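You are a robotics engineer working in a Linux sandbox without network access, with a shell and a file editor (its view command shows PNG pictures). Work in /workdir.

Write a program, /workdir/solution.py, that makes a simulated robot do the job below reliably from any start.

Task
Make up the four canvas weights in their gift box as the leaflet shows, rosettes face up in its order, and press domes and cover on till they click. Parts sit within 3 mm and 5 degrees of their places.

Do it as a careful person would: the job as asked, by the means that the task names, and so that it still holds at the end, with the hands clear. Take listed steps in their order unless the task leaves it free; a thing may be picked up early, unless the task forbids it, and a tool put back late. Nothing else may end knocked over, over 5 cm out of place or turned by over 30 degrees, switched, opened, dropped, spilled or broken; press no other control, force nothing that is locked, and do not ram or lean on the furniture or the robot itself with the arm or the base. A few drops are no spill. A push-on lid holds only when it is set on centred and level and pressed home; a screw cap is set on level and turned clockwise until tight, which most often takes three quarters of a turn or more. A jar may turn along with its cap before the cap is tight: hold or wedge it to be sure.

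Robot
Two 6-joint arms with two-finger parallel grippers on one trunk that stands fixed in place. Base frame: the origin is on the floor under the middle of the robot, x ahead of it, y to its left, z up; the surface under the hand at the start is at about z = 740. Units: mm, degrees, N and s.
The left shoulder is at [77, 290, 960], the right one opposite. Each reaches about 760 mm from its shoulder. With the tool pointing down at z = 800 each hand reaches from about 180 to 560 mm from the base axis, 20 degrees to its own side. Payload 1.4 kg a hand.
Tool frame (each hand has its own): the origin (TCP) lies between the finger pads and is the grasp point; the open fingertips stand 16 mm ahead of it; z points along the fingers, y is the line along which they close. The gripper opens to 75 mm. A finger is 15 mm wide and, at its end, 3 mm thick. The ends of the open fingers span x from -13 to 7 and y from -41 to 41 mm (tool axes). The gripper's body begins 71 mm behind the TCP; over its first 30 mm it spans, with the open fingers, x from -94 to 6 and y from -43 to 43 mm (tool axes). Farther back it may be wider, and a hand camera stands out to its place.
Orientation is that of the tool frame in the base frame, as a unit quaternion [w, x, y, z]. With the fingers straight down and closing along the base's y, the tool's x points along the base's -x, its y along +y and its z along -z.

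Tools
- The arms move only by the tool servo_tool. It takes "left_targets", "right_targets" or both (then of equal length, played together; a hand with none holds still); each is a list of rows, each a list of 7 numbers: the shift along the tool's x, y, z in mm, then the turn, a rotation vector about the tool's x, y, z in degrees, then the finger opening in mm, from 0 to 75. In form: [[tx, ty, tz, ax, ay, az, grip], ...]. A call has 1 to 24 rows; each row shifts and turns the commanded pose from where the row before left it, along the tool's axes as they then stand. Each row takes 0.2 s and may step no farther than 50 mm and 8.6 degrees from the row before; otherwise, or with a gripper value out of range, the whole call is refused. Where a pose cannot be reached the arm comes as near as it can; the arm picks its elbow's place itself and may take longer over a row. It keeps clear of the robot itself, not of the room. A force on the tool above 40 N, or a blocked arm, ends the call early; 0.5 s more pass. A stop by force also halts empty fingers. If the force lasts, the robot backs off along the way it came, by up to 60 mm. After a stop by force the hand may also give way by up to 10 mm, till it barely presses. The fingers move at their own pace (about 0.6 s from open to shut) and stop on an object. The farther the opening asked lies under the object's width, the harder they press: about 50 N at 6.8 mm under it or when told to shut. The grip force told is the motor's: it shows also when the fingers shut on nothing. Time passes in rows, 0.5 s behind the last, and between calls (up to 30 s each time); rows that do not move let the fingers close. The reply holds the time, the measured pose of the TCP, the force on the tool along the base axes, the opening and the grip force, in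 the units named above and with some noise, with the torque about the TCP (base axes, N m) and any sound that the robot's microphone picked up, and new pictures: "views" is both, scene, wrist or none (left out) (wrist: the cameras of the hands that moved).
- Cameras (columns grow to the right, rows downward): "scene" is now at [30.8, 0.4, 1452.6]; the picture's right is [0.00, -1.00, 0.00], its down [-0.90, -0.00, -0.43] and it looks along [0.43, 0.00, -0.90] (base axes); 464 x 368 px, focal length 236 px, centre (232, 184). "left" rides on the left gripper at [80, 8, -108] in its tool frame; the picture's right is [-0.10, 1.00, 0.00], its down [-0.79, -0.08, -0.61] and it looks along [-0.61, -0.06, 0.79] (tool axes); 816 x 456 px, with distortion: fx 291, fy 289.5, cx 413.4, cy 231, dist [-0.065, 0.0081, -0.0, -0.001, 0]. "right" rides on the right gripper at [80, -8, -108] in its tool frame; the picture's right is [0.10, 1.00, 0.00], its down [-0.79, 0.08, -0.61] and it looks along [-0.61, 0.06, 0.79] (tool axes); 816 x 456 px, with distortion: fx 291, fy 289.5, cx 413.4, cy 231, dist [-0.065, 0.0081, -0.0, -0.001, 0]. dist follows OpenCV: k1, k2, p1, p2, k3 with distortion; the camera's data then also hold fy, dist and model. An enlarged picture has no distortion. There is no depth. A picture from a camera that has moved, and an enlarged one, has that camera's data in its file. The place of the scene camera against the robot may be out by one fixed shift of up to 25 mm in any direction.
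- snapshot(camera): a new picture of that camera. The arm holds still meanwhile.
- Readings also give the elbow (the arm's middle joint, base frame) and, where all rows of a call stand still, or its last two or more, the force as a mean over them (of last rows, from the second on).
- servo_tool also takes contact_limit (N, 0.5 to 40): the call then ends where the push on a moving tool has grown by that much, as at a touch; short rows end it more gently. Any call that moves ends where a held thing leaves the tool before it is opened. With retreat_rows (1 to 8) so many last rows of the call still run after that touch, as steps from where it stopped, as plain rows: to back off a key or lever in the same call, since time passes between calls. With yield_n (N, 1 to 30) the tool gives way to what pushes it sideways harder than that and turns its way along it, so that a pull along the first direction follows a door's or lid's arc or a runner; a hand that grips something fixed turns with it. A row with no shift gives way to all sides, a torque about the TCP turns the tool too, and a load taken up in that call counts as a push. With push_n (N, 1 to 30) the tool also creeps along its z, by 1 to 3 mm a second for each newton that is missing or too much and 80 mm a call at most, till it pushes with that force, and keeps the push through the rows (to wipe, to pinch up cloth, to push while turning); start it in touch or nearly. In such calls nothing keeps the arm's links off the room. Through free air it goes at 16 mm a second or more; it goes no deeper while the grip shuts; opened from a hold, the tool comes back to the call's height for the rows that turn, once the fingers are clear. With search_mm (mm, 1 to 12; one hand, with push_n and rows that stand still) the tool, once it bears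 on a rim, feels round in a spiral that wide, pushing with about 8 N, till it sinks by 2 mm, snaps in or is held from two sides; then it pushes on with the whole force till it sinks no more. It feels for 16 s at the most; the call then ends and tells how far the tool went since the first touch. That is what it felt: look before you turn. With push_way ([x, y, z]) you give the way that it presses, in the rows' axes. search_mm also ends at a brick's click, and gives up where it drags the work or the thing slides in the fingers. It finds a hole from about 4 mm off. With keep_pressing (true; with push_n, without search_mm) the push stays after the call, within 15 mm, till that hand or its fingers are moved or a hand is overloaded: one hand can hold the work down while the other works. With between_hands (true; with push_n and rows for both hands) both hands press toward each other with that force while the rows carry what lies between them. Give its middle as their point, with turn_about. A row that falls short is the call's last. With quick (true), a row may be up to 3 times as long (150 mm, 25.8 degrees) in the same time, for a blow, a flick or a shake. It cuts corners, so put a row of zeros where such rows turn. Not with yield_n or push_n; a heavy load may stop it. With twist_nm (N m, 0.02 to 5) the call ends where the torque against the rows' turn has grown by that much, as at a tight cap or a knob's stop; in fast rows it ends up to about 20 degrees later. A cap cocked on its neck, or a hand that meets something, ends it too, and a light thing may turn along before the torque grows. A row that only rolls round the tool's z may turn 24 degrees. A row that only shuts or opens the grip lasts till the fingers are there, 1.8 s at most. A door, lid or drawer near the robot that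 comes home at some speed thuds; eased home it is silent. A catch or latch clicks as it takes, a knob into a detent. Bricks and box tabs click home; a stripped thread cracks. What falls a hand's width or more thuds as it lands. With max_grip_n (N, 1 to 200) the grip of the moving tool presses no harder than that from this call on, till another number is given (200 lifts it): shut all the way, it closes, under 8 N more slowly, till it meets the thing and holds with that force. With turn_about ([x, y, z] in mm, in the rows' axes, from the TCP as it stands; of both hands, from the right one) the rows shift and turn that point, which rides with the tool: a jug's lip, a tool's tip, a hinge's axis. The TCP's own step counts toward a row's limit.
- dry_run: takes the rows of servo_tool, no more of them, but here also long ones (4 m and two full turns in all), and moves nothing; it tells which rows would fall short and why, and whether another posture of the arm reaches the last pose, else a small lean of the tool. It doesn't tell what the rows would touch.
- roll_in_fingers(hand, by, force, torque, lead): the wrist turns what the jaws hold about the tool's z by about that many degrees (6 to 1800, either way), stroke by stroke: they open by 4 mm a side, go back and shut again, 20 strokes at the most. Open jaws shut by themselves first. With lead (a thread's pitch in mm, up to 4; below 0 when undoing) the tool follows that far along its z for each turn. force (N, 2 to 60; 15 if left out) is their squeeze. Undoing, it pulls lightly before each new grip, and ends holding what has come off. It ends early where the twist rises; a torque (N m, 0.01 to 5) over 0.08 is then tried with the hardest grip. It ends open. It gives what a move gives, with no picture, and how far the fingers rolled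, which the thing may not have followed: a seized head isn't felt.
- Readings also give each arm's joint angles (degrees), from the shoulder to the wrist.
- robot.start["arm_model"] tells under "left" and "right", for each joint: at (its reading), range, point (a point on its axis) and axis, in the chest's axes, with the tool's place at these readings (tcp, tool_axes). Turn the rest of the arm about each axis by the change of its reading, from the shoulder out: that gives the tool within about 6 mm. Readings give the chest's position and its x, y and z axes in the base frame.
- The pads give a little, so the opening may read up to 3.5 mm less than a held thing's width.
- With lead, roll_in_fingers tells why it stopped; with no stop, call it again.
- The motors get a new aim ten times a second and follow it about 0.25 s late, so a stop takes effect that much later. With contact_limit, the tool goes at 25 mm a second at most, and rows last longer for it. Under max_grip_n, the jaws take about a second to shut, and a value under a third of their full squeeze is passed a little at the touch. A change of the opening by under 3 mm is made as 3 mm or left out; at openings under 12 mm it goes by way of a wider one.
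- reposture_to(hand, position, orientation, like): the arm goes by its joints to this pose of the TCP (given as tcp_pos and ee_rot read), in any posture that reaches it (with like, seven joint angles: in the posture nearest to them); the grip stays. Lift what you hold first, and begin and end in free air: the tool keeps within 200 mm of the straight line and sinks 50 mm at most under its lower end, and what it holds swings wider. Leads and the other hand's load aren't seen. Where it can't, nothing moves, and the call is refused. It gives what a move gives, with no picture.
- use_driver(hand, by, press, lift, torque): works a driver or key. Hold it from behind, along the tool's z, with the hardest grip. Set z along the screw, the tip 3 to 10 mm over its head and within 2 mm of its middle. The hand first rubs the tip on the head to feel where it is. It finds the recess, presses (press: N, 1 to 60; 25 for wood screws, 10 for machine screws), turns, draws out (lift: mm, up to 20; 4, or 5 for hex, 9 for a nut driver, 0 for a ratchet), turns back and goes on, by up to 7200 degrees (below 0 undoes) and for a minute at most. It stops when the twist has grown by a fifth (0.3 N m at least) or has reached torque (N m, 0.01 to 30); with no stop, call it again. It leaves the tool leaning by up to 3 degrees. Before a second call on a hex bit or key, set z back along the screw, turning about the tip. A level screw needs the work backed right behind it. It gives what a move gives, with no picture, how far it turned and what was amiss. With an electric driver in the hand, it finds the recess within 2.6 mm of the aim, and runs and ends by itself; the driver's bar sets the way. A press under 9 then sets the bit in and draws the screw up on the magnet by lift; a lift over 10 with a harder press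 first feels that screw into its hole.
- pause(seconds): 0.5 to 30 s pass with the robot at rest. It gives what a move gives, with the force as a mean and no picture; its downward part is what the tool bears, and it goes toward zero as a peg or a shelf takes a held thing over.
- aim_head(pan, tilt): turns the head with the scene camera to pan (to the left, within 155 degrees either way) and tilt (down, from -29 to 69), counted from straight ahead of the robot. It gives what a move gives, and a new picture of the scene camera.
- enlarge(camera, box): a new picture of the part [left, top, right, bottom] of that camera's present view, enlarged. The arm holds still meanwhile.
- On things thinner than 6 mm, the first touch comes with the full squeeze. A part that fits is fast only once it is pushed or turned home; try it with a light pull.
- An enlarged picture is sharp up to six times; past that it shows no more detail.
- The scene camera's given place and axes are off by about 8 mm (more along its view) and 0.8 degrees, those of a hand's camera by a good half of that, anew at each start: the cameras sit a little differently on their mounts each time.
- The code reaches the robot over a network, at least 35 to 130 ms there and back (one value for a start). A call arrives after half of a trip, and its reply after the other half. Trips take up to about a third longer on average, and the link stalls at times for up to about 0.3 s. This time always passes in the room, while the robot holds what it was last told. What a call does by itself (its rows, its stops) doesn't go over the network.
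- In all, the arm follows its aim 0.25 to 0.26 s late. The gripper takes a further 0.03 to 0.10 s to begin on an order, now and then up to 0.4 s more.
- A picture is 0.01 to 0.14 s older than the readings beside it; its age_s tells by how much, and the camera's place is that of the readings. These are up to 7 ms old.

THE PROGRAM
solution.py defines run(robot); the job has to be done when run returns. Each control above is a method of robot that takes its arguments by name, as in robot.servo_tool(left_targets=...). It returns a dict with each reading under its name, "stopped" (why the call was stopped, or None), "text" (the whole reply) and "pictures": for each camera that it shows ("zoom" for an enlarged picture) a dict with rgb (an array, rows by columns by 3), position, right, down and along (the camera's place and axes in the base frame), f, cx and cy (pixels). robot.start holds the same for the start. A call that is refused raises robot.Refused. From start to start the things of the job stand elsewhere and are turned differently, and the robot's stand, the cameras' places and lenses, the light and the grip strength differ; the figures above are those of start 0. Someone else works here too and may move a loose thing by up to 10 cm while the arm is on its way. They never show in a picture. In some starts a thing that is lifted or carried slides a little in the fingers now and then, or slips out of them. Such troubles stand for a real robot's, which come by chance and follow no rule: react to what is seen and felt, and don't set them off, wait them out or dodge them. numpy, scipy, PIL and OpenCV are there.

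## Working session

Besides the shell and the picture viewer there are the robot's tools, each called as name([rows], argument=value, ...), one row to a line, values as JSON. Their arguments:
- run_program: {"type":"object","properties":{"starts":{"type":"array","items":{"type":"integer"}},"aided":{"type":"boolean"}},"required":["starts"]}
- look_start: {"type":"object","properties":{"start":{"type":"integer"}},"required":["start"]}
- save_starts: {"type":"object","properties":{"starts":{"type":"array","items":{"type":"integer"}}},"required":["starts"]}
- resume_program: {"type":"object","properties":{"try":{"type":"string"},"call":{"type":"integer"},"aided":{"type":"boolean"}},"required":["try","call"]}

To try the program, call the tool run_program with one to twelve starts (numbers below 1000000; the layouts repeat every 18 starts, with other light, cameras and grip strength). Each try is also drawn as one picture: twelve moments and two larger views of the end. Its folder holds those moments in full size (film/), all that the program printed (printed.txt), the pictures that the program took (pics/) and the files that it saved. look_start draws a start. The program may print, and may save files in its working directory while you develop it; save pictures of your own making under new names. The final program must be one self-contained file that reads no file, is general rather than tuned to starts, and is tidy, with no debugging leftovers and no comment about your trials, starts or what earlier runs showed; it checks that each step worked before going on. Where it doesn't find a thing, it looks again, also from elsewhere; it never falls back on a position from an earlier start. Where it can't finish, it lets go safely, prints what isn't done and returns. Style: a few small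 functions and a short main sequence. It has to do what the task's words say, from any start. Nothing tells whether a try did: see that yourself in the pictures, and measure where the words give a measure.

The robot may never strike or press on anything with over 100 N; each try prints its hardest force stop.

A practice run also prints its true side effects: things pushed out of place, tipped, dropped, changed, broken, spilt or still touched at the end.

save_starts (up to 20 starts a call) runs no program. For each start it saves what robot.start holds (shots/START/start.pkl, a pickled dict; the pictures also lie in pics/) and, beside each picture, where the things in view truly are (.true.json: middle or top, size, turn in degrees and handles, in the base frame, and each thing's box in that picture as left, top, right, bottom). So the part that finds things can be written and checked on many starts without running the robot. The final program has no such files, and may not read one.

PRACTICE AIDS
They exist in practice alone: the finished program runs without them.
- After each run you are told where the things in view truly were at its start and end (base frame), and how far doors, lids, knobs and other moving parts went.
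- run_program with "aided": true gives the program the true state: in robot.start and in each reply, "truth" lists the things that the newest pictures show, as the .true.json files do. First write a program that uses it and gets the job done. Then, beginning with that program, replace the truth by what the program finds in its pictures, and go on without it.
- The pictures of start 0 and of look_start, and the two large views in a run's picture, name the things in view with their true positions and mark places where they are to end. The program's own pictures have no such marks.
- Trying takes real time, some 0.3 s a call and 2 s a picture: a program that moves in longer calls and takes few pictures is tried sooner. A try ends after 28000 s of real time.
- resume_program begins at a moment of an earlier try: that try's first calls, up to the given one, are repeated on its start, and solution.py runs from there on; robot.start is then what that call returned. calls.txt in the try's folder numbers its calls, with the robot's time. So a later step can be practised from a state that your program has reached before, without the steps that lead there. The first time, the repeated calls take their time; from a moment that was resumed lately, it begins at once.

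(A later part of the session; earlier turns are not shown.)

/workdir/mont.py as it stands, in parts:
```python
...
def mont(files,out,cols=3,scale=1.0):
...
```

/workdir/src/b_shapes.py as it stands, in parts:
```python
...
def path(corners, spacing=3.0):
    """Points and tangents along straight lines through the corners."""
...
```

run_program(starts=[128,129,130,131,132,133,135,137,139,142,144,145])

```text
start 128: the program ran to its end; ended at 1258 s after 891 calls; force stops 0; side effects: none; picture: runs/069_start128/film.png
truly, at the start (base frame, mm): gift box base middle [465.0, -37.0, 748.0], turned -87.0 degrees; weight shell middle [325.0, 123.0, 750.0], turned -173.0 degrees; steel slug middle [507.0, 169.0, 746.0], turned 161.0 degrees; rosette disc middle [494.0, -300.0, 757.0], turned -91.0 degrees; weight shell middle [313.0, 241.0, 750.0], turned 23.0 degrees; steel slug middle [617.0, 217.0, 746.0], turned 172.0 degrees; rosette disc middle [425.0, -229.0, 757.0], turned -91.0 degrees; weight shell middle [433.0, 168.0, 750.0], turned -5.0 degrees; steel slug middle [383.0, 264.0, 746.0], turned -152.0 degrees; rosette disc middle [495.0, -230.0, 757.0], turned -91.0 degrees; weight shell middle [349.0, -66.0, 750.0], turned 71.0 degrees; steel slug middle [564.0, 119.0, 746.0], turned -149.0 degrees; rosette disc middle [424.0, -299.0, 757.0], turned -91.0 degrees; gold-rimmed dome middle [345.0, 8.0, 749.0], turned -78.0 degrees; gold-rimmed dome middle [321.0, -283.0, 749.0], turned 133.0 degrees; gold-rimmed dome middle [431.0, -408.0, 749.0], turned -91.0 degrees
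truly, at the end (base frame, mm): gift box base middle [465.0, -36.0, 748.0], turned -87.0 degrees; weight shell middle [466.0, -64.0, 760.0], turned 179.0 degrees; steel slug middle [467.0, -64.0, 760.0], turned 136.0 degrees; rosette disc middle [460.0, 48.0, 769.0], turned -36.0 degrees; weight shell middle [460.0, 48.0, 760.0], turned 94.0 degrees; steel slug middle [463.0, -8.0, 760.0], turned 128.0 degrees; rosette disc middle [463.0, -9.0, 769.0], turned -175.0 degrees; weight shell middle [463.0, -8.0, 760.0], turned 86.0 degrees; steel slug middle [459.0, 48.0, 760.0], turned 103.0 degrees; rosette disc middle [466.0, -64.0, 769.0], turned -131.0 degrees; weight shell middle [469.0, -120.0, 760.0], turned 73.0 degrees; steel slug middle [469.0, -121.0, 760.0], turned 170.0 degrees; rosette disc middle [469.0, -120.0, 769.0], turned -9.0 degrees; gold-rimmed dome middle [460.0, 48.0, 775.0], turned -138.0 degrees; gold-rimmed dome middle [466.0, -64.0, 775.0], turned 70.0 degrees; gold-rimmed dome middle [469.0, -121.0, 775.0], turned 8.0 degrees
The box is made up and closed.

start 129: the program ran to its end; ended at 1330 s after 950 calls; force stops 0; side effects: none; picture: runs/069_start129/film.png
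truly, at the start (base frame, mm): gift box base middle [455.0, 81.0, 748.0], turned -90.0 degrees; weight shell middle [362.0, 51.0, 750.0], turned 113.0 degrees; steel slug middle [550.0, 225.0, 746.0], turned 174.0 degrees; rosette disc middle [583.0, -202.0, 757.0], turned -82.0 degrees; weight shell middle [306.0, 308.0, 750.0], turned 125.0 degrees; steel slug middle [560.0, 291.0, 746.0], turned 78.0 degrees; rosette disc middle [503.0, -142.0, 757.0], turned -82.0 degrees; weight shell middle [414.0, 282.0, 750.0], turned -84.0 degrees; steel slug middle [498.0, 254.0, 746.0], turned 66.0 degrees; rosette disc middle [573.0, -132.0, 757.0], turned -82.0 degrees; weight shell middle [391.0, 357.0, 750.0], turned 144.0 degrees; steel slug middle [533.0, 367.0, 746.0], turned -168.0 degrees; rosette disc middle [513.0, -212.0, 757.0], turned -82.0 degrees; gold-rimmed dome middle [417.0, -314.0, 749.0], turned 21.0 degrees; gold-rimmed dome middle [414.0, -104.0, 749.0], turned 56.0 degrees; gold-rimmed dome middle [359.0, 139.0, 749.0], turned -82.0 degrees
truly, at the end (base frame, mm): gift box base middle [454.0, 81.0, 748.0], turned -90.0 degrees; weight shell middle [454.0, -3.0, 760.0], turned 99.0 degrees; steel slug middle [454.0, -3.0, 760.0], turned 146.0 degrees; rosette disc middle [455.0, 164.0, 769.0], turned -29.0 degrees; weight shell middle [455.0, 110.0, 760.0], turned 35.0 degrees; steel slug middle [454.0, 110.0, 760.0], turned -87.0 degrees; rosette disc middle [455.0, 110.0, 769.0], turned -43.0 degrees; weight shell middle [455.0, 53.0, 760.0], turned -176.0 degrees; steel slug middle [454.0, 53.0, 760.0], turned -21.0 degrees; rosette disc middle [455.0, 52.0, 769.0], turned -43.0 degrees; weight shell middle [455.0, 165.0, 760.0], turned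 24.0 degrees; rosette disc middle [454.0, -2.0, 769.0], turned -41.0 degrees; gold-rimmed dome middle [454.0, -3.0, 775.0], turned 150.0 degrees; gold-rimmed dome middle [455.0, 53.0, 775.0], turned 96.0 degrees; gold-rimmed dome middle [455.0, 165.0, 775.0], turned -132.0 degrees; gold-rimmed dome middle [455.0, 110.0, 775.0], turned 85.0 degrees
The box is made up and closed.

start 130: the program ran to its end; ended at 1343 s after 953 calls; force stops 0; side effects: none; picture: runs/069_start130/film.png
truly, at the start (base frame, mm): gift box base middle [495.0, 144.0, 748.0], turned -92.0 degrees; weight shell middle [421.0, 441.0, 750.0], turned 168.0 degrees; steel slug middle [378.0, 53.0, 746.0], turned -173.0 degrees; rosette disc middle [594.0, -101.0, 757.0], turned -80.0 degrees; weight shell middle [395.0, 212.0, 750.0], turned 70.0 degrees; steel slug middle [532.0, 398.0, 746.0], turned 175.0 degrees; rosette disc middle [513.0, -43.0, 757.0], turned -80.0 degrees; weight shell middle [372.0, 126.0, 750.0], turned -156.0 degrees; steel slug middle [459.0, 352.0, 746.0], turned 156.0 degrees; rosette disc middle [582.0, -32.0, 757.0], turned -80.0 degrees; weight shell middle [582.0, 302.0, 750.0], turned -38.0 degrees; steel slug middle [609.0, 386.0, 746.0], turned 98.0 degrees; rosette disc middle [525.0, -112.0, 757.0], turned -80.0 degrees; gold-rimmed dome middle [351.0, -66.0, 749.0], turned -53.0 degrees; gold-rimmed dome middle [569.0, -219.0, 749.0], turned -4.0 degrees; gold-rimmed dome middle [412.0, -297.0, 749.0], turned -8.0 degrees
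truly, at the end (base frame, mm): gift box base middle [493.0, 144.0, 748.0], turned -92.0 degrees; weight shell middle [496.0, 228.0, 760.0], turned 60.0 degrees; steel slug middle [490.0, 60.0, 760.0], turned -55.0 degrees; rosette disc middle [496.0, 227.0, 769.0], turned -87.0 degrees; weight shell middle [492.0, 116.0, 760.0], turned -27.0 degrees; steel slug middle [495.0, 228.0, 760.0], turned 1.0 degrees; rosette disc middle [494.0, 172.0, 769.0], turned -106.0 degrees; weight shell middle [490.0, 60.0, 760.0], turned 98.0 degrees; steel slug middle [492.0, 116.0, 760.0], turned -145.0 degrees; rosette disc middle [492.0, 116.0, 769.0], turned -66.0 degrees; weight shell middle [494.0, 172.0, 760.0], turned 23.0 degrees; rosette disc middle [491.0, 60.0, 769.0], turned -47.0 degrees; gold-rimmed dome middle [496.0, 228.0, 775.0], turned -148.0 degrees; gold-rimmed dome middle [492.0, 116.0, 775.0], turned 58.0 degrees; gold-rimmed dome middle [490.0, 60.0, 775.0], turned -43.0 degrees; gold-rimmed dome middle [494.0, 172.0, 775.0], turned 111.0 degrees
The box is made up and closed.

start 131: the program ran to its end; ended at 1393 s after 998 calls; force stops 0; side effects: none; picture: runs/069_start131/film.png
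truly, at the start (base frame, mm): gift box base middle [421.0, 65.0, 748.0], turned -94.0 degrees; weight shell middle [322.0, 376.0, 750.0], turned 87.0 degrees; steel slug middle [428.0, 237.0, 746.0], turned -66.0 degrees; rosette disc middle [530.0, -170.0, 757.0], turned -90.0 degrees; weight shell middle [253.0, 1.0, 750.0], turned -111.0 degrees; steel slug middle [500.0, 346.0, 746.0], turned -144.0 degrees; rosette disc middle [460.0, -100.0, 757.0], turned -90.0 degrees; weight shell middle [401.0, 332.0, 750.0], turned 10.0 degrees; steel slug middle [255.0, 299.0, 746.0], turned 71.0 degrees; rosette disc middle [530.0, -100.0, 757.0], turned -90.0 degrees; weight shell middle [283.0, 94.0, 750.0], turned 59.0 degrees; steel slug middle [574.0, 344.0, 746.0], turned 138.0 degrees; rosette disc middle [460.0, -170.0, 757.0], turned -90.0 degrees; gold-rimmed dome middle [331.0, -19.0, 749.0], turned -69.0 degrees; gold-rimmed dome middle [247.0, -301.0, 749.0], turned -31.0 degrees; gold-rimmed dome middle [568.0, -272.0, 749.0], turned -134.0 degrees
truly, at the end (base frame, mm): gift box base middle [412.0, 68.0, 748.0], turned -94.0 degrees; weight shell middle [417.0, 153.0, 760.0], turned 6.0 degrees; steel slug middle [407.0, -17.0, 760.0], turned -171.0 degrees; rosette disc middle [417.0, 152.0, 769.0], turned -51.0 degrees; weight shell middle [407.0, -16.0, 760.0], turned -147.0 degrees; steel slug middle [417.0, 153.0, 760.0], turned 157.0 degrees; rosette disc middle [414.0, 97.0, 769.0], turned -68.0 degrees; weight shell middle [414.0, 96.0, 760.0], turned -71.0 degrees; steel slug middle [410.0, 40.0, 760.0], turned 144.0 degrees; rosette disc middle [410.0, 40.0, 769.0], turned -70.0 degrees; weight shell middle [410.0, 40.0, 760.0],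 turned 19.0 degrees; steel slug middle [413.0, 96.0, 760.0], turned -180.0 degrees; rosette disc middle [406.0, -16.0, 769.0], turned -56.0 degrees; gold-rimmed dome middle [417.0, 153.0, 775.0], turned 5.0 degrees; gold-rimmed dome middle [407.0, -16.0, 775.0], turned -97.0 degrees; gold-rimmed dome middle [410.0, 40.0, 775.0], turned -78.0 degrees
The box is made up and closed.

start 132: the program ran to its end; ended at 1334 s after 1019 calls; force stops 0; side effects: none; picture: runs/069_start132/film.png
truly, at the start (base frame, mm): gift box base middle [430.0, 9.0, 748.0], turned -88.0 degrees; weight shell middle [275.0, 127.0, 750.0], turned 88.0 degrees; steel slug middle [245.0, 297.0, 746.0], turned -152.0 degrees; rosette disc middle [579.0, -238.0, 757.0], turned -65.0 degrees; weight shell middle [342.0, 277.0, 750.0], turned 23.0 degrees; steel slug middle [252.0, 208.0, 746.0], turned -7.0 degrees; rosette disc middle [486.0, -205.0, 757.0], turned -65.0 degrees; weight shell middle [240.0, 36.0, 750.0], turned 169.0 degrees; steel slug middle [603.0, 208.0, 746.0], turned -164.0 degrees; rosette disc middle [549.0, -175.0, 757.0], turned -65.0 degrees; weight shell middle [438.0, 235.0, 750.0], turned 105.0 degrees; steel slug middle [505.0, 251.0, 746.0], turned -10.0 degrees; rosette disc middle [516.0, -268.0, 757.0], turned -65.0 degrees; gold-rimmed dome middle [270.0, -171.0, 749.0], turned -80.0 degrees; gold-rimmed dome middle [346.0, 140.0, 749.0], turned -9.0 degrees; gold-rimmed dome middle [318.0, -16.0, 749.0], turned -17.0 degrees
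truly, at the end (base frame, mm): gift box base middle [430.0, 10.0, 748.0], turned -88.0 degrees; weight shell middle [431.0, -18.0, 760.0], turned 91.0 degrees; steel slug middle [428.0, 94.0, 760.0], turned -85.0 degrees; rosette disc middle [428.0, 95.0, 769.0], turned -8.0 degrees; weight shell middle [427.0, 94.0, 760.0], turned -4.0 degrees; steel slug middle [433.0, -73.0, 760.0], turned -47.0 degrees; rosette disc middle [429.0, 39.0, 769.0], turned -142.0 degrees; weight shell middle [433.0, -74.0, 760.0], turned 180.0 degrees; steel slug middle [432.0, -17.0, 760.0], turned 164.0 degrees; rosette disc middle [431.0, -18.0, 769.0], turned -26.0 degrees; weight shell middle [429.0, 39.0, 760.0], turned 64.0 degrees; steel slug middle [429.0, 39.0, 760.0], turned -55.0 degrees; rosette disc middle [433.0, -74.0, 769.0], turned 52.0 degrees; gold-rimmed dome middle [431.0, -18.0, 775.0], turned -161.0 degrees; gold-rimmed dome middle [427.0, 94.0, 775.0], turned -39.0 degrees; gold-rimmed dome middle [429.0, 39.0, 775.0], turned -15.0 degrees
The box is made up and closed.

start 133: the program ran to its end; ended at 1210 s after 897 calls; force stops 0; side effects: none; picture: runs/069_start133/film.png
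truly, at the start (base frame, mm): gift box base middle [469.0, 61.0, 748.0], turned -95.0 degrees; weight shell middle [299.0, 253.0, 750.0], turned -173.0 degrees; steel slug middle [392.0, 118.0, 746.0], turned -69.0 degrees; rosette disc middle [580.0, -188.0, 757.0], turned -101.0 degrees; weight shell middle [379.0, 368.0, 750.0], turned -48.0 degrees; steel slug middle [381.0, -21.0, 746.0], turned 86.0 degrees; rosette disc middle [525.0, -106.0, 757.0], turned -101.0 degrees; weight shell middle [314.0, -52.0, 750.0], turned 154.0 degrees; steel slug middle [432.0, 234.0, 746.0], turned -8.0 degrees; rosette disc middle [594.0, -119.0, 757.0], turned -101.0 degrees; weight shell middle [573.0, 308.0, 750.0], turned -109.0 degrees; steel slug middle [436.0, 285.0, 746.0], turned -82.0 degrees; rosette disc middle [511.0, -174.0, 757.0], turned -101.0 degrees; gold-rimmed dome middle [321.0, 139.0, 749.0], turned -128.0 degrees; gold-rimmed dome middle [493.0, -321.0, 749.0], turned 109.0 degrees; gold-rimmed dome middle [318.0, -140.0, 749.0], turned 32.0 degrees
truly, at the end (base frame, mm): gift box base middle [467.0, 61.0, 748.0], turned -96.0 degrees; weight shell middle [464.0, 33.0, 760.0], turned -107.0 degrees; steel slug middle [463.0, 33.0, 760.0], turned 4.0 degrees; rosette disc middle [475.0, 145.0, 769.0], turned -51.0 degrees; weight shell middle [475.0, 145.0, 760.0], turned -142.0 degrees; steel slug middle [458.0, -23.0, 760.0], turned -26.0 degrees; rosette disc middle [470.0, 89.0, 769.0], turned -66.0 degrees; weight shell middle [458.0, -23.0, 760.0], turned 40.0 degrees; steel slug middle [469.0, 89.0, 760.0], turned -11.0 degrees; rosette disc middle [463.0, 34.0, 769.0], turned -68.0 degrees; weight shell middle [469.0, 89.0, 760.0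], turned -79.0 degrees; steel slug middle [475.0, 145.0, 760.0], turned -127.0 degrees; rosette disc middle [457.0, -23.0, 769.0], turned -63.0 degrees; gold-rimmed dome middle [475.0, 145.0, 775.0], turned -180.0 degrees; gold-rimmed dome middle [458.0, -23.0, 775.0], turned 40.0 degrees; gold-rimmed dome middle [469.0, 89.0, 775.0], turned -90.0 degrees
The box is made up and closed.

start 135: the program ran to its end; ended at 1406 s after 998 calls; force stops 0; side effects: none; picture: runs/069_start135/film.png
truly, at the start (base frame, mm): gift box base middle [452.0, 115.0, 748.0], turned -87.0 degrees; weight shell middle [289.0, 309.0, 750.0], turned -171.0 degrees; steel slug middle [518.0, 405.0, 746.0], turned 99.0 degrees; rosette disc middle [623.0, -120.0, 757.0], turned -85.0 degrees; weight shell middle [303.0, 230.0, 750.0], turned -33.0 degrees; steel slug middle [313.0, 426.0, 746.0], turned 67.0 degrees; rosette disc middle [547.0, -56.0, 757.0], turned -85.0 degrees; weight shell middle [375.0, 321.0, 750.0], turned -98.0 degrees; steel slug middle [583.0, 328.0, 746.0], turned -125.0 degrees; rosette disc middle [617.0, -50.0, 757.0], turned -85.0 degrees; weight shell middle [464.0, 279.0, 750.0], turned -12.0 degrees; steel slug middle [628.0, 399.0, 746.0], turned -44.0 degrees; rosette disc middle [554.0, -126.0, 757.0], turned -85.0 degrees; gold-rimmed dome middle [303.0, -167.0, 749.0], turned -151.0 degrees; gold-rimmed dome middle [441.0, -231.0, 749.0], turned 20.0 degrees; gold-rimmed dome middle [300.0, 122.0, 749.0], turned 137.0 degrees
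truly, at the end (base frame, mm): gift box base middle [452.0, 115.0, 748.0], turned -87.0 degrees; weight shell middle [450.0, 143.0, 760.0], turned 104.0 degrees; steel slug middle [457.0, 32.0, 760.0], turned 10.0 degrees; rosette disc middle [447.0, 200.0, 769.0], turned -35.0 degrees; weight shell middle [457.0, 31.0, 760.0], turned -143.0 degrees; steel slug middle [446.0, 200.0, 760.0], turned -4.0 degrees; rosette disc middle [450.0, 142.0, 769.0], turned -49.0 degrees; weight shell middle [447.0, 199.0, 760.0], turned -117.0 degrees; steel slug middle [454.0, 87.0, 760.0], turned 158.0 degrees; rosette disc middle [454.0, 88.0, 769.0], turned -50.0 degrees; weight shell middle [454.0, 88.0, 760.0], turned -139.0 degrees; rosette disc middle [456.0, 32.0, 769.0], turned -48.0 degrees; gold-rimmed dome middle [454.0, 88.0, 775.0], turned -161.0 degrees; gold-rimmed dome middle [457.0, 31.0, 775.0], turned -58.0 degrees; gold-rimmed dome middle [447.0, 199.0, 775.0], turned 115.0 degrees; gold-rimmed dome middle [450.0, 143.0, 775.0], turned 93.0 degrees
The box is made up and closed.

start 137: the program ran to its end; ended at 1063 s after 781 calls; force stops 0; side effects: none; picture: runs/069_start137/film.png
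truly, at the start (base frame, mm): gift box base middle [437.0, -51.0, 748.0], turned -93.0 degrees; weight shell middle [252.0, -3.0, 750.0], turned 21.0 degrees; steel slug middle [647.0, 193.0, 746.0], turned 164.0 degrees; rosette disc middle [510.0, -315.0, 757.0], turned -96.0 degrees; weight shell middle [255.0, 230.0, 750.0], turned -13.0 degrees; steel slug middle [521.0, 140.0, 746.0], turned 77.0 degrees; rosette disc middle [447.0, -238.0, 757.0], turned -96.0 degrees; weight shell middle [415.0, 118.0, 750.0], turned -171.0 degrees; steel slug middle [254.0, 114.0, 746.0], turned 110.0 degrees; rosette disc middle [517.0, -245.0, 757.0], turned -96.0 degrees; weight shell middle [336.0, -11.0, 750.0], turned 112.0 degrees; steel slug middle [398.0, 185.0, 746.0], turned -112.0 degrees; rosette disc middle [440.0, -308.0, 757.0], turned -96.0 degrees; gold-rimmed dome middle [324.0, -100.0, 749.0], turned 84.0 degrees; gold-rimmed dome middle [322.0, -202.0, 749.0], turned -174.0 degrees; gold-rimmed dome middle [546.0, -423.0, 749.0], turned -163.0 degrees
truly, at the end (base frame, mm): gift box base middle [436.0, -52.0, 748.0], turned -92.0 degrees; weight shell middle [435.0, -81.0, 760.0], turned 8.0 degrees; steel slug middle [440.0, 33.0, 760.0], turned 153.0 degrees; rosette disc middle [440.0, 32.0, 769.0], turned -160.0 degrees; weight shell middle [440.0, 32.0, 760.0], turned 60.0 degrees; steel slug middle [435.0, -81.0, 760.0], turned 52.0 degrees; rosette disc middle [437.0, -25.0, 769.0], turned -22.0 degrees; weight shell middle [437.0, -25.0, 760.0], turned -59.0 degrees; steel slug middle [433.0, -137.0, 760.0], turned 85.0 degrees; rosette disc middle [435.0, -81.0, 769.0], turned -55.0 degrees; weight shell middle [433.0, -137.0, 760.0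], turned 88.0 degrees; steel slug middle [438.0, -25.0, 760.0], turned -27.0 degrees; rosette disc middle [433.0, -136.0, 769.0], turned -38.0 degrees; gold-rimmed dome middle [440.0, 32.0, 775.0], turned -21.0 degrees; gold-rimmed dome middle [437.0, -25.0, 775.0], turned -85.0 degrees; gold-rimmed dome middle [435.0, -81.0, 775.0], turned -176.0 degrees
The box is made up and closed.

start 139: the program ran to its end; ended at 1248 s after 965 calls; force stops 0; side effects: none; picture: runs/069_start139/film.png
truly, at the start (base frame, mm): gift box base middle [340.0, -67.0, 748.0], turned -88.0 degrees; weight shell middle [211.0, 152.0, 750.0], turned -82.0 degrees; steel slug middle [341.0, 183.0, 746.0], turned 94.0 degrees; rosette disc middle [377.0, -317.0, 757.0], turned -75.0 degrees; weight shell middle [363.0, 106.0, 750.0], turned 97.0 degrees; steel slug middle [531.0, 96.0, 746.0], turned -117.0 degrees; rosette disc middle [292.0, -267.0, 757.0], turned -75.0 degrees; weight shell middle [288.0, 104.0, 750.0], turned -18.0 degrees; steel slug middle [449.0, 217.0, 746.0], turned 141.0 degrees; rosette disc middle [359.0, -249.0, 757.0], turned -75.0 degrees; weight shell middle [248.0, 6.0, 750.0], turned 146.0 degrees; steel slug middle [435.0, 100.0, 746.0], turned 50.0 degrees; rosette disc middle [310.0, -335.0, 757.0], turned -75.0 degrees; gold-rimmed dome middle [246.0, -86.0, 749.0], turned 156.0 degrees; gold-rimmed dome middle [523.0, -277.0, 749.0], turned 71.0 degrees; gold-rimmed dome middle [204.0, -270.0, 749.0], turned -125.0 degrees
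truly, at the end (base frame, mm): gift box base middle [339.0, -67.0, 748.0], turned -88.0 degrees; weight shell middle [336.0, 17.0, 760.0], turned -110.0 degrees; steel slug middle [337.0, -38.0, 760.0], turned 64.0 degrees; rosette disc middle [336.0, 17.0, 769.0], turned -20.0 degrees; weight shell middle [338.0, -39.0, 760.0], turned 77.0 degrees; steel slug middle [341.0, -151.0, 760.0], turned -150.0 degrees; rosette disc middle [337.0, -39.0, 769.0], turned 6.0 degrees; weight shell middle [340.0, -95.0, 760.0], turned -45.0 degrees; steel slug middle [336.0, 17.0, 760.0], turned 108.0 degrees; rosette disc middle [339.0, -95.0, 769.0], turned -31.0 degrees; weight shell middle [341.0, -151.0, 760.0], turned -112.0 degrees; steel slug middle [339.0, -95.0, 760.0], turned 97.0 degrees; rosette disc middle [341.0, -151.0, 769.0], turned -4.0 degrees; gold-rimmed dome middle [336.0, 17.0, 775.0], turned 160.0 degrees; gold-rimmed dome middle [341.0, -151.0, 775.0], turned -106.0 degrees; gold-rimmed dome middle [340.0, -95.0, 775.0], turned 155.0 degrees
The box is made up and closed.

start 142: the program ran to its end; ended at 1185 s after 807 calls; force stops 0; side effects: none; picture: runs/069_start142/film.png
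truly, at the start (base frame, mm): gift box base middle [361.0, 135.0, 748.0], turned -86.0 degrees; weight shell middle [232.0, 191.0, 750.0], turned 22.0 degrees; steel slug middle [404.0, 323.0, 746.0], turned -16.0 degrees; rosette disc middle [475.0, -149.0, 757.0], turned -86.0 degrees; weight shell middle [214.0, 364.0, 750.0], turned 12.0 degrees; steel slug middle [468.0, 296.0, 746.0], turned -89.0 degrees; rosette disc middle [401.0, -84.0, 757.0], turned -86.0 degrees; weight shell middle [220.0, 272.0, 750.0], turned -22.0 degrees; steel slug middle [446.0, 390.0, 746.0], turned 165.0 degrees; rosette disc middle [470.0, -80.0, 757.0], turned -86.0 degrees; weight shell middle [305.0, 383.0, 750.0], turned 67.0 degrees; steel slug middle [570.0, 394.0, 746.0], turned 134.0 degrees; rosette disc middle [405.0, -154.0, 757.0], turned -86.0 degrees; gold-rimmed dome middle [241.0, 43.0, 749.0], turned 137.0 degrees; gold-rimmed dome middle [223.0, -67.0, 749.0], turned -24.0 degrees; gold-rimmed dome middle [307.0, -95.0, 749.0], turned -69.0 degrees
truly, at the end (base frame, mm): gift box base middle [360.0, 135.0, 748.0], turned -86.0 degrees; weight shell middle [366.0, 51.0, 760.0], turned 169.0 degrees; steel slug middle [362.0, 107.0, 760.0], turned -68.0 degrees; rosette disc middle [353.0, 220.0, 769.0], turned -76.0 degrees; weight shell middle [357.0, 163.0, 760.0], turned -116.0 degrees; steel slug middle [366.0, 52.0, 760.0], turned -149.0 degrees; rosette disc middle [357.0, 163.0, 769.0], turned 13.0 degrees; weight shell middle [362.0, 108.0, 760.0], turned -150.0 degrees; steel slug middle [357.0, 163.0, 760.0], turned 110.0 degrees; rosette disc middle [362.0, 108.0, 769.0], turned 131.0 degrees; weight shell middle [353.0, 219.0, 760.0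], turned 36.0 degrees; rosette disc middle [366.0, 50.0, 769.0], turned -34.0 degrees; gold-rimmed dome middle [353.0, 219.0, 775.0], turned 149.0 degrees; gold-rimmed dome middle [357.0, 163.0, 775.0], turned -100.0 degrees; gold-rimmed dome middle [362.0, 108.0, 775.0], turned -14.0 degrees; gold-rimmed dome middle [366.0, 51.0, 775.0], turned -29.0 degrees
The box is made up and closed.

start 144: the program ran to its end; ended at 1211 s after 869 calls; force stops 0; side effects: none; picture: runs/069_start144/film.png
truly, at the start (base frame, mm): gift box base middle [373.0, 23.0, 748.0], turned -92.0 degrees; weight shell middle [211.0, 226.0, 750.0], turned 2.0 degrees; steel slug middle [407.0, 199.0, 746.0], turned 107.0 degrees; rosette disc middle [454.0, -213.0, 757.0], turned -72.0 degrees; weight shell middle [229.0, 306.0, 750.0], turned 127.0 degrees; steel slug middle [230.0, 160.0, 746.0], turned -166.0 degrees; rosette disc middle [367.0, -167.0, 757.0], turned -72.0 degrees; weight shell middle [316.0, 301.0, 750.0], turned 116.0 degrees; steel slug middle [393.0, 264.0, 746.0], turned -174.0 degrees; rosette disc middle [433.0, -146.0, 757.0], turned -72.0 degrees; weight shell middle [228.0, 75.0, 750.0], turned 47.0 degrees; steel slug middle [316.0, 227.0, 746.0], turned -72.0 degrees; rosette disc middle [388.0, -234.0, 757.0], turned -72.0 degrees; gold-rimmed dome middle [251.0, -40.0, 749.0], turned 109.0 degrees; gold-rimmed dome middle [274.0, -165.0, 749.0], turned 102.0 degrees; gold-rimmed dome middle [394.0, -345.0, 749.0], turned -34.0 degrees
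truly, at the end (base frame, mm): gift box base middle [372.0, 24.0, 748.0], turned -92.0 degrees; weight shell middle [371.0, -4.0, 760.0], turned 90.0 degrees; steel slug middle [370.0, -4.0, 760.0], turned 65.0 degrees; rosette disc middle [375.0, 108.0, 769.0], turned -141.0 degrees; weight shell middle [375.0, 108.0, 760.0], turned 177.0 degrees; steel slug middle [370.0, -60.0, 760.0], turned -80.0 degrees; rosette disc middle [372.0, 53.0, 769.0], turned 27.0 degrees; weight shell middle [373.0, 52.0, 760.0], turned 29.0 degrees; steel slug middle [374.0, 108.0, 760.0], turned 146.0 degrees; rosette disc middle [372.0, -5.0, 769.0], turned -38.0 degrees; weight shell middle [370.0, -60.0, 760.0], turned 50.0 degrees; steel slug middle [373.0, 53.0, 760.0], turned -109.0 degrees; rosette disc middle [370.0, -60.0, 769.0], turned -31.0 degrees; gold-rimmed dome middle [375.0, 108.0, 775.0], turned 95.0 degrees; gold-rimmed dome middle [373.0, 52.0, 775.0], turned -10.0 degrees; gold-rimmed dome middle [370.0, -60.0, 775.0], turned 26.0 degrees
The box is made up and closed.

start 145: the program ran to its end; ended at 1860 s after 1201 calls; force stops 0; side effects: none; picture: runs/069_start145/film.png
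truly, at the start (base frame, mm): gift box base middle [536.0, -84.0, 748.0], turned -88.0 degrees; weight shell middle [557.0, 154.0, 750.0], turned 49.0 degrees; steel slug middle [658.0, 101.0, 746.0], turned -34.0 degrees; rosette disc middle [651.0, -354.0, 757.0], turned -99.0 degrees; weight shell middle [401.0, 164.0, 750.0], turned -78.0 degrees; steel slug middle [671.0, 189.0, 746.0], turned -20.0 degrees; rosette disc middle [594.0, -273.0, 757.0], turned -99.0 degrees; weight shell middle [473.0, 163.0, 750.0], turned -90.0 degrees; steel slug middle [358.0, 84.0, 746.0], turned -113.0 degrees; rosette disc middle [663.0, -285.0, 757.0], turned -99.0 degrees; weight shell middle [393.0, 13.0, 750.0], turned -68.0 degrees; steel slug middle [436.0, 102.0, 746.0], turned -95.0 degrees; rosette disc middle [582.0, -342.0, 757.0], turned -99.0 degrees; gold-rimmed dome middle [353.0, -91.0, 749.0], turned 27.0 degrees; gold-rimmed dome middle [368.0, -351.0, 749.0], turned -161.0 degrees; gold-rimmed dome middle [420.0, -227.0, 749.0], turned -160.0 degrees
truly, at the end (base frame, mm): gift box base middle [540.0, -81.0, 748.0], turned -89.0 degrees; weight shell middle [540.0, -109.0, 760.0], turned 40.0 degrees; rosette disc middle [537.0, 3.0, 769.0], turned -36.0 degrees; weight shell middle [538.0, 3.0, 760.0], turned -74.0 degrees; rosette disc middle [538.0, -53.0, 769.0], turned -48.0 degrees; weight shell middle [539.0, -54.0, 760.0], turned -159.0 degrees; steel slug middle [541.0, -165.0, 760.0], turned -168.0 degrees; rosette disc middle [539.0, -109.0, 769.0], turned -36.0 degrees; weight shell middle [541.0, -165.0, 760.0], turned -162.0 degrees; steel slug middle [539.0, -109.0, 760.0], turned -92.0 degrees; rosette disc middle [541.0,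 -165.0, 769.0], turned -37.0 degrees; gold-rimmed dome middle [538.0, 3.0, 775.0], turned 15.0 degrees; gold-rimmed dome middle [540.0, -109.0, 775.0], turned 121.0 degrees; gold-rimmed dome middle [539.0, -53.0, 775.0], turned -164.0 degrees; gold-rimmed dome middle [541.0, -165.0, 775.0], turned -141.0 degrees; box cover middle [540.0, -81.0, 769.0], turned 91.0 degrees
The box is made up and closed.
```

```bash
cd /workdir && cmp solution.py tmp/final_069.py && ls runs/069_start128 runs/069_start128/film && cat /tmp/trk.py; cat mont.py; cat /tmp/pre.py; for s in 128 129 130 131 132 133 135 137 139 142 144 145; do echo "== $s"; cat runs/069_start$s/printed.txt | tail -3; done
```

```text
runs/069_start128:
calls.txt
film
film.png
pics
printed.txt
solution.py

runs/069_start128/film:
00_0s.png
01_38s.png
02_78s.png
03_156s.png
04_218s.png
05_305s.png
06_418s.png
07_579s.png
08_762s.png
09_940s.png
10_1107s.png
11_1258s.png
import sys,json,glob,cv2,numpy as np
sys.path.insert(0,'/workdir')
import solution as S
run=sys.argv[1]
calls=[l.split() for l in open(f'/workdir/runs/{run}/calls.txt')]
pics=sorted([f for f in glob.glob(f'/workdir/runs/{run}/pics/*.png') if not f.split('/')[-1].startswith('000_')],key=lambda f:int(f.split('/')[-1].split('_')[0]))
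pc=[c for c in calls if c[3] in('enlarge','aim_head','snapshot')]
group=[]
def load(f):
    d=json.load(open(f[:-3]+'json')); d['rgb']=cv2.imread(f)[...,::-1]; return d
items=[(f,float(c[1]),json.load(open(f[:-3]+'json'))['position'][2]>1300 and c[3]=='enlarge') for f,c in zip(pics,pc)]
i=0
while i<len(items):
    if all(h for _,_,h in items[i:i+8]) and len(items[i:i+8])==8 and items[i+7][1]-items[i][1]<3:
        chart=S.Map([S.View(load(f)) for f,_,_ in items[i:i+8]],(150,-550),(790,550))
        b=S.box_on_chart(chart,S.BOX,S.pose(turn=(0,0,90)))
        print(run,'survey at',items[i][1],items[i][0].split('/')[-1], None if b is None else (b[:3,3].round(),round(S.azimuth_of(b[:3,0]),1)))
        i+=8
    else: i+=1
import sys, cv2, numpy as np
def mont(files,out,cols=3,scale=1.0):
    ims=[cv2.imread(f) if isinstance(f,str) else f for f in files]
    ims=[cv2.resize(i,None,fx=scale,fy=scale,interpolation=cv2.INTER_CUBIC if scale>1 else cv2.INTER_AREA) for i in ims]
    h=max(i.shape[0] for i in ims); w=max(i.shape[1] for i in ims)
    rows=(len(ims)+cols-1)//cols
    M=np.zeros((rows*h,cols*w,3),np.uint8)
    for k,i in enumerate(ims):
        if isinstance(files[k],str): cv2.putText(i,files[k].split('/')[-1][:-4],(2,12),0,0.45,(0,255,255),1)
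        M[k//cols*h:k//cols*h+i.shape[0],k%cols*w:k%cols*w+i.shape[1]]=i
    cv2.imwrite(out,M)
if __name__=='__main__':
    mont(sys.argv[4:],sys.argv[1],int(sys.argv[2]),float(sys.argv[3]))
import sys,json,glob,cv2,numpy as np
sys.path.insert(0,'/workdir')
from mont import mont
ims=[]
for spec in sys.argv[2:]:
    s,t=spec.split(':'); t=float(t); run=sorted(glob.glob(f'/workdir/runs/*_start{s}'))[-1].split('/')[-1]
    calls=[l.split() for l in open(f'/workdir/runs/{run}/calls.txt')]
    pics=sorted([f for f in glob.glob(f'/workdir/runs/{run}/pics/*.png') if not f.split('/')[-1].startswith('000_')],key=lambda f:int(f.split('/')[-1].split('_')[0]))
    pc=[c for c in calls if c[3] in('enlarge','aim_head','snapshot')]
    hand=[(f,float(c[1])) for f,c in zip(pics,pc) if json.load(open(f[:-3]+'json'))['position'][2]<1300]
    sel=[h for h in hand if h[1]<t][-4:]+[h for h in hand if h[1]>t][:2]
    for f,tt in sel:
        im=cv2.imread(f); im=cv2.resize(im,(300,168),interpolation=cv2.INTER_AREA)
        cv2.putText(im,f"{s}: {f.split('/')[-1][:-9]} {tt:.0f}s",(3,12),0,0.45,(0,255,255) if tt<t else (0,255,0),1); ims.append(im)
mont(ims,sys.argv[1],6,1.0)
== 128
The box is made up and closed.
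== 129
The box is made up and closed.
== 130
The box is made up and closed.
== 131
The box is made up and closed.
== 132
The box is made up and closed.
== 133
The box is made up and closed.
== 135
The box is made up and closed.
== 137
The box is made up and closed.
== 139
The box is made up and closed.
== 142
The box is made up and closed.
== 144
The box is made up and closed.
== 145
The box is made up and closed.
```

View /workdir/runs/069_start145/film.png

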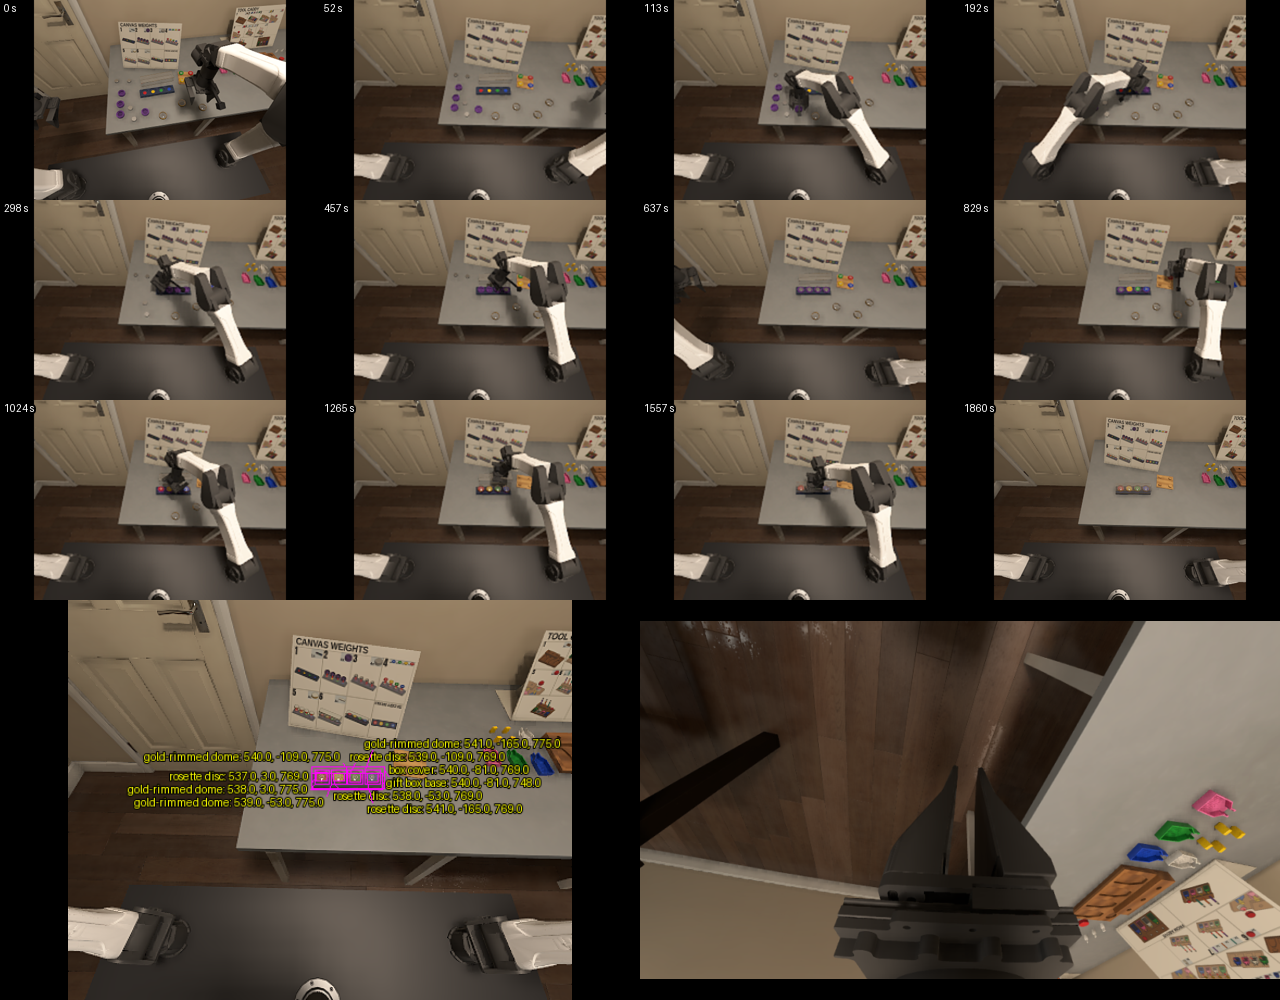

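```bash
cd /workdir && cat > /tmp/ends.py <<'E'
import cv2,sys,numpy as np
sys.path.insert(0,'/workdir')
from mont import mont
S=[128,129,130,131,132,133,135,137,139,142,144,145]
ims=[]
for s in S:
    im=cv2.imread(f'/workdir/runs/069_start{s}/film.png')[600:1000,0:640]
    m=(im[...,0]<60)&(im[...,1]>200)&(im[...,2]>200)
    ys,xs=np.nonzero(m)
    cy=int((ys.min()+ys.max())/2); 
    c=im[max(0,cy-80):max(0,cy-80)+160,40:600]
    c=cv2.resize(c,None,fx=1.7,fy=1.7,interpolation=cv2.INTER_CUBIC)
    cv2.putText(c,str(s),(3,18),0,0.6,(255,255,255),2)
    ims.append(c)
mont(ims[:6],'/tmp/ends_a.png',2,1.0); mont(ims[6:],'/tmp/ends_b.png',2,1.0)
E
python /tmp/ends.py; for s in 128 129 130 131 132 133 135 137 139 142 144 145; do python /tmp/trk.py 069_start$s; done; head -5 runs/069_start128/calls.txt
```

```text
069_start128 survey at 13.0 008_zoom.png (array([448., -24., 760.]), np.float64(93.4))
069_start128 survey at 102.3 073_zoom.png (array([448., -24., 760.]), np.float64(93.4))
069_start128 survey at 1094.9 847_zoom.png (array([455., -23., 759.]), np.float64(93.4))
069_start129 survey at 12.3 008_zoom.png (array([435.,  89., 744.]), np.float64(89.6))
069_start129 survey at 96.1 069_zoom.png (array([435.,  89., 744.]), np.float64(89.6))
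069_start129 survey at 1016.7 808_zoom.png (array([431.,  89., 744.]), np.float64(89.6))
069_start130 survey at 12.6 008_zoom.png (array([502., 131., 747.]), np.float64(87.1))
069_start130 survey at 88.9 063_zoom.png (array([502., 131., 747.]), np.float64(87.1))
069_start131 survey at 12.5 008_zoom.png (array([427.,  60., 751.]), np.float64(85.3))
069_start131 survey at 100.1 073_zoom.png (array([427.,  60., 751.]), np.float64(85.3))
069_start131 survey at 1085.6 882_zoom.png (array([416.,  63., 750.]), np.float64(86.3))
069_start132 survey at 11.7 008_zoom.png (array([432.,  14., 757.]), np.float64(92.2))
069_start132 survey at 98.8 073_zoom.png (array([432.,  14., 757.]), np.float64(92.2))
069_start132 survey at 465.5 426_zoom.png (array([433.,  16., 747.]), np.float64(92.3))
069_start133 survey at 11.8 008_zoom.png (array([478.,  54., 757.]), np.float64(84.7))
069_start133 survey at 94.2 070_zoom.png (array([478.,  54., 757.]), np.float64(84.7))
069_start135 survey at 12.2 008_zoom.png (array([458., 110., 738.]), np.float64(93.4))
069_start135 survey at 92.3 069_zoom.png (array([458., 110., 738.]), np.float64(93.4))
069_start135 survey at 352.3 296_zoom.png (array([458., 110., 738.]), np.float64(93.4))
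069_start135 survey at 406.3 331_zoom.png (array([458., 110., 738.]), np.float64(93.4))
069_start135 survey at 507.7 408_zoom.png (array([458., 110., 738.]), np.float64(93.4))
069_start137 survey at 12.6 008_zoom.png (array([426., -48., 746.]), np.float64(87.7))
069_start137 survey at 100.8 073_zoom.png (array([426., -48., 746.]), np.float64(87.7))
069_start139 survey at 12.1 008_zoom.png (array([345., -73., 745.]), np.float64(92.3))
069_start139 survey at 92.4 070_zoom.png (array([345., -73., 745.]), np.float64(92.3))
069_start139 survey at 211.4 173_zoom.png (array([345., -73., 746.]), np.float64(92.3))
069_start142 survey at 12.5 007_zoom.png (array([377., 140., 740.]), np.float64(93.5))
069_start142 survey at 99.2 071_zoom.png (array([377., 140., 740.]), np.float64(93.5))
069_start142 survey at 510.3 423_zoom.png (array([377., 140., 739.]), np.float64(93.7))
069_start144 survey at 11.8 008_zoom.png (array([371.,  26., 763.]), np.float64(88.1))
069_start144 survey at 94.7 071_zoom.png (array([371.,  26., 763.]), np.float64(88.1))
069_start144 survey at 1054.3 838_zoom.png (array([374.,  26., 763.]), np.float64(88.6))
069_start145 survey at 12.2 008_zoom.png (array([517., -90., 746.]), np.float64(90.3))
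069_start145 survey at 83.6 060_zoom.png (array([517., -90., 746.]), np.float64(90.2))
069_start145 survey at 499.0 408_zoom.png (array([515., -90., 749.]), np.float64(89.8))
069_start145 survey at 1060.8 848_zoom.png (array([521., -90., 750.]), np.float64(90.8))
069_start145 survey at 1668.1 1171_zoom.png (array([534., -92., 740.]), np.float64(90.2))
1 5.2 s servo_tool
2 6.0 s reposture_to
3 10.9 s servo_tool
4 11.7 s reposture_to
5 12.8 s aim_head
```

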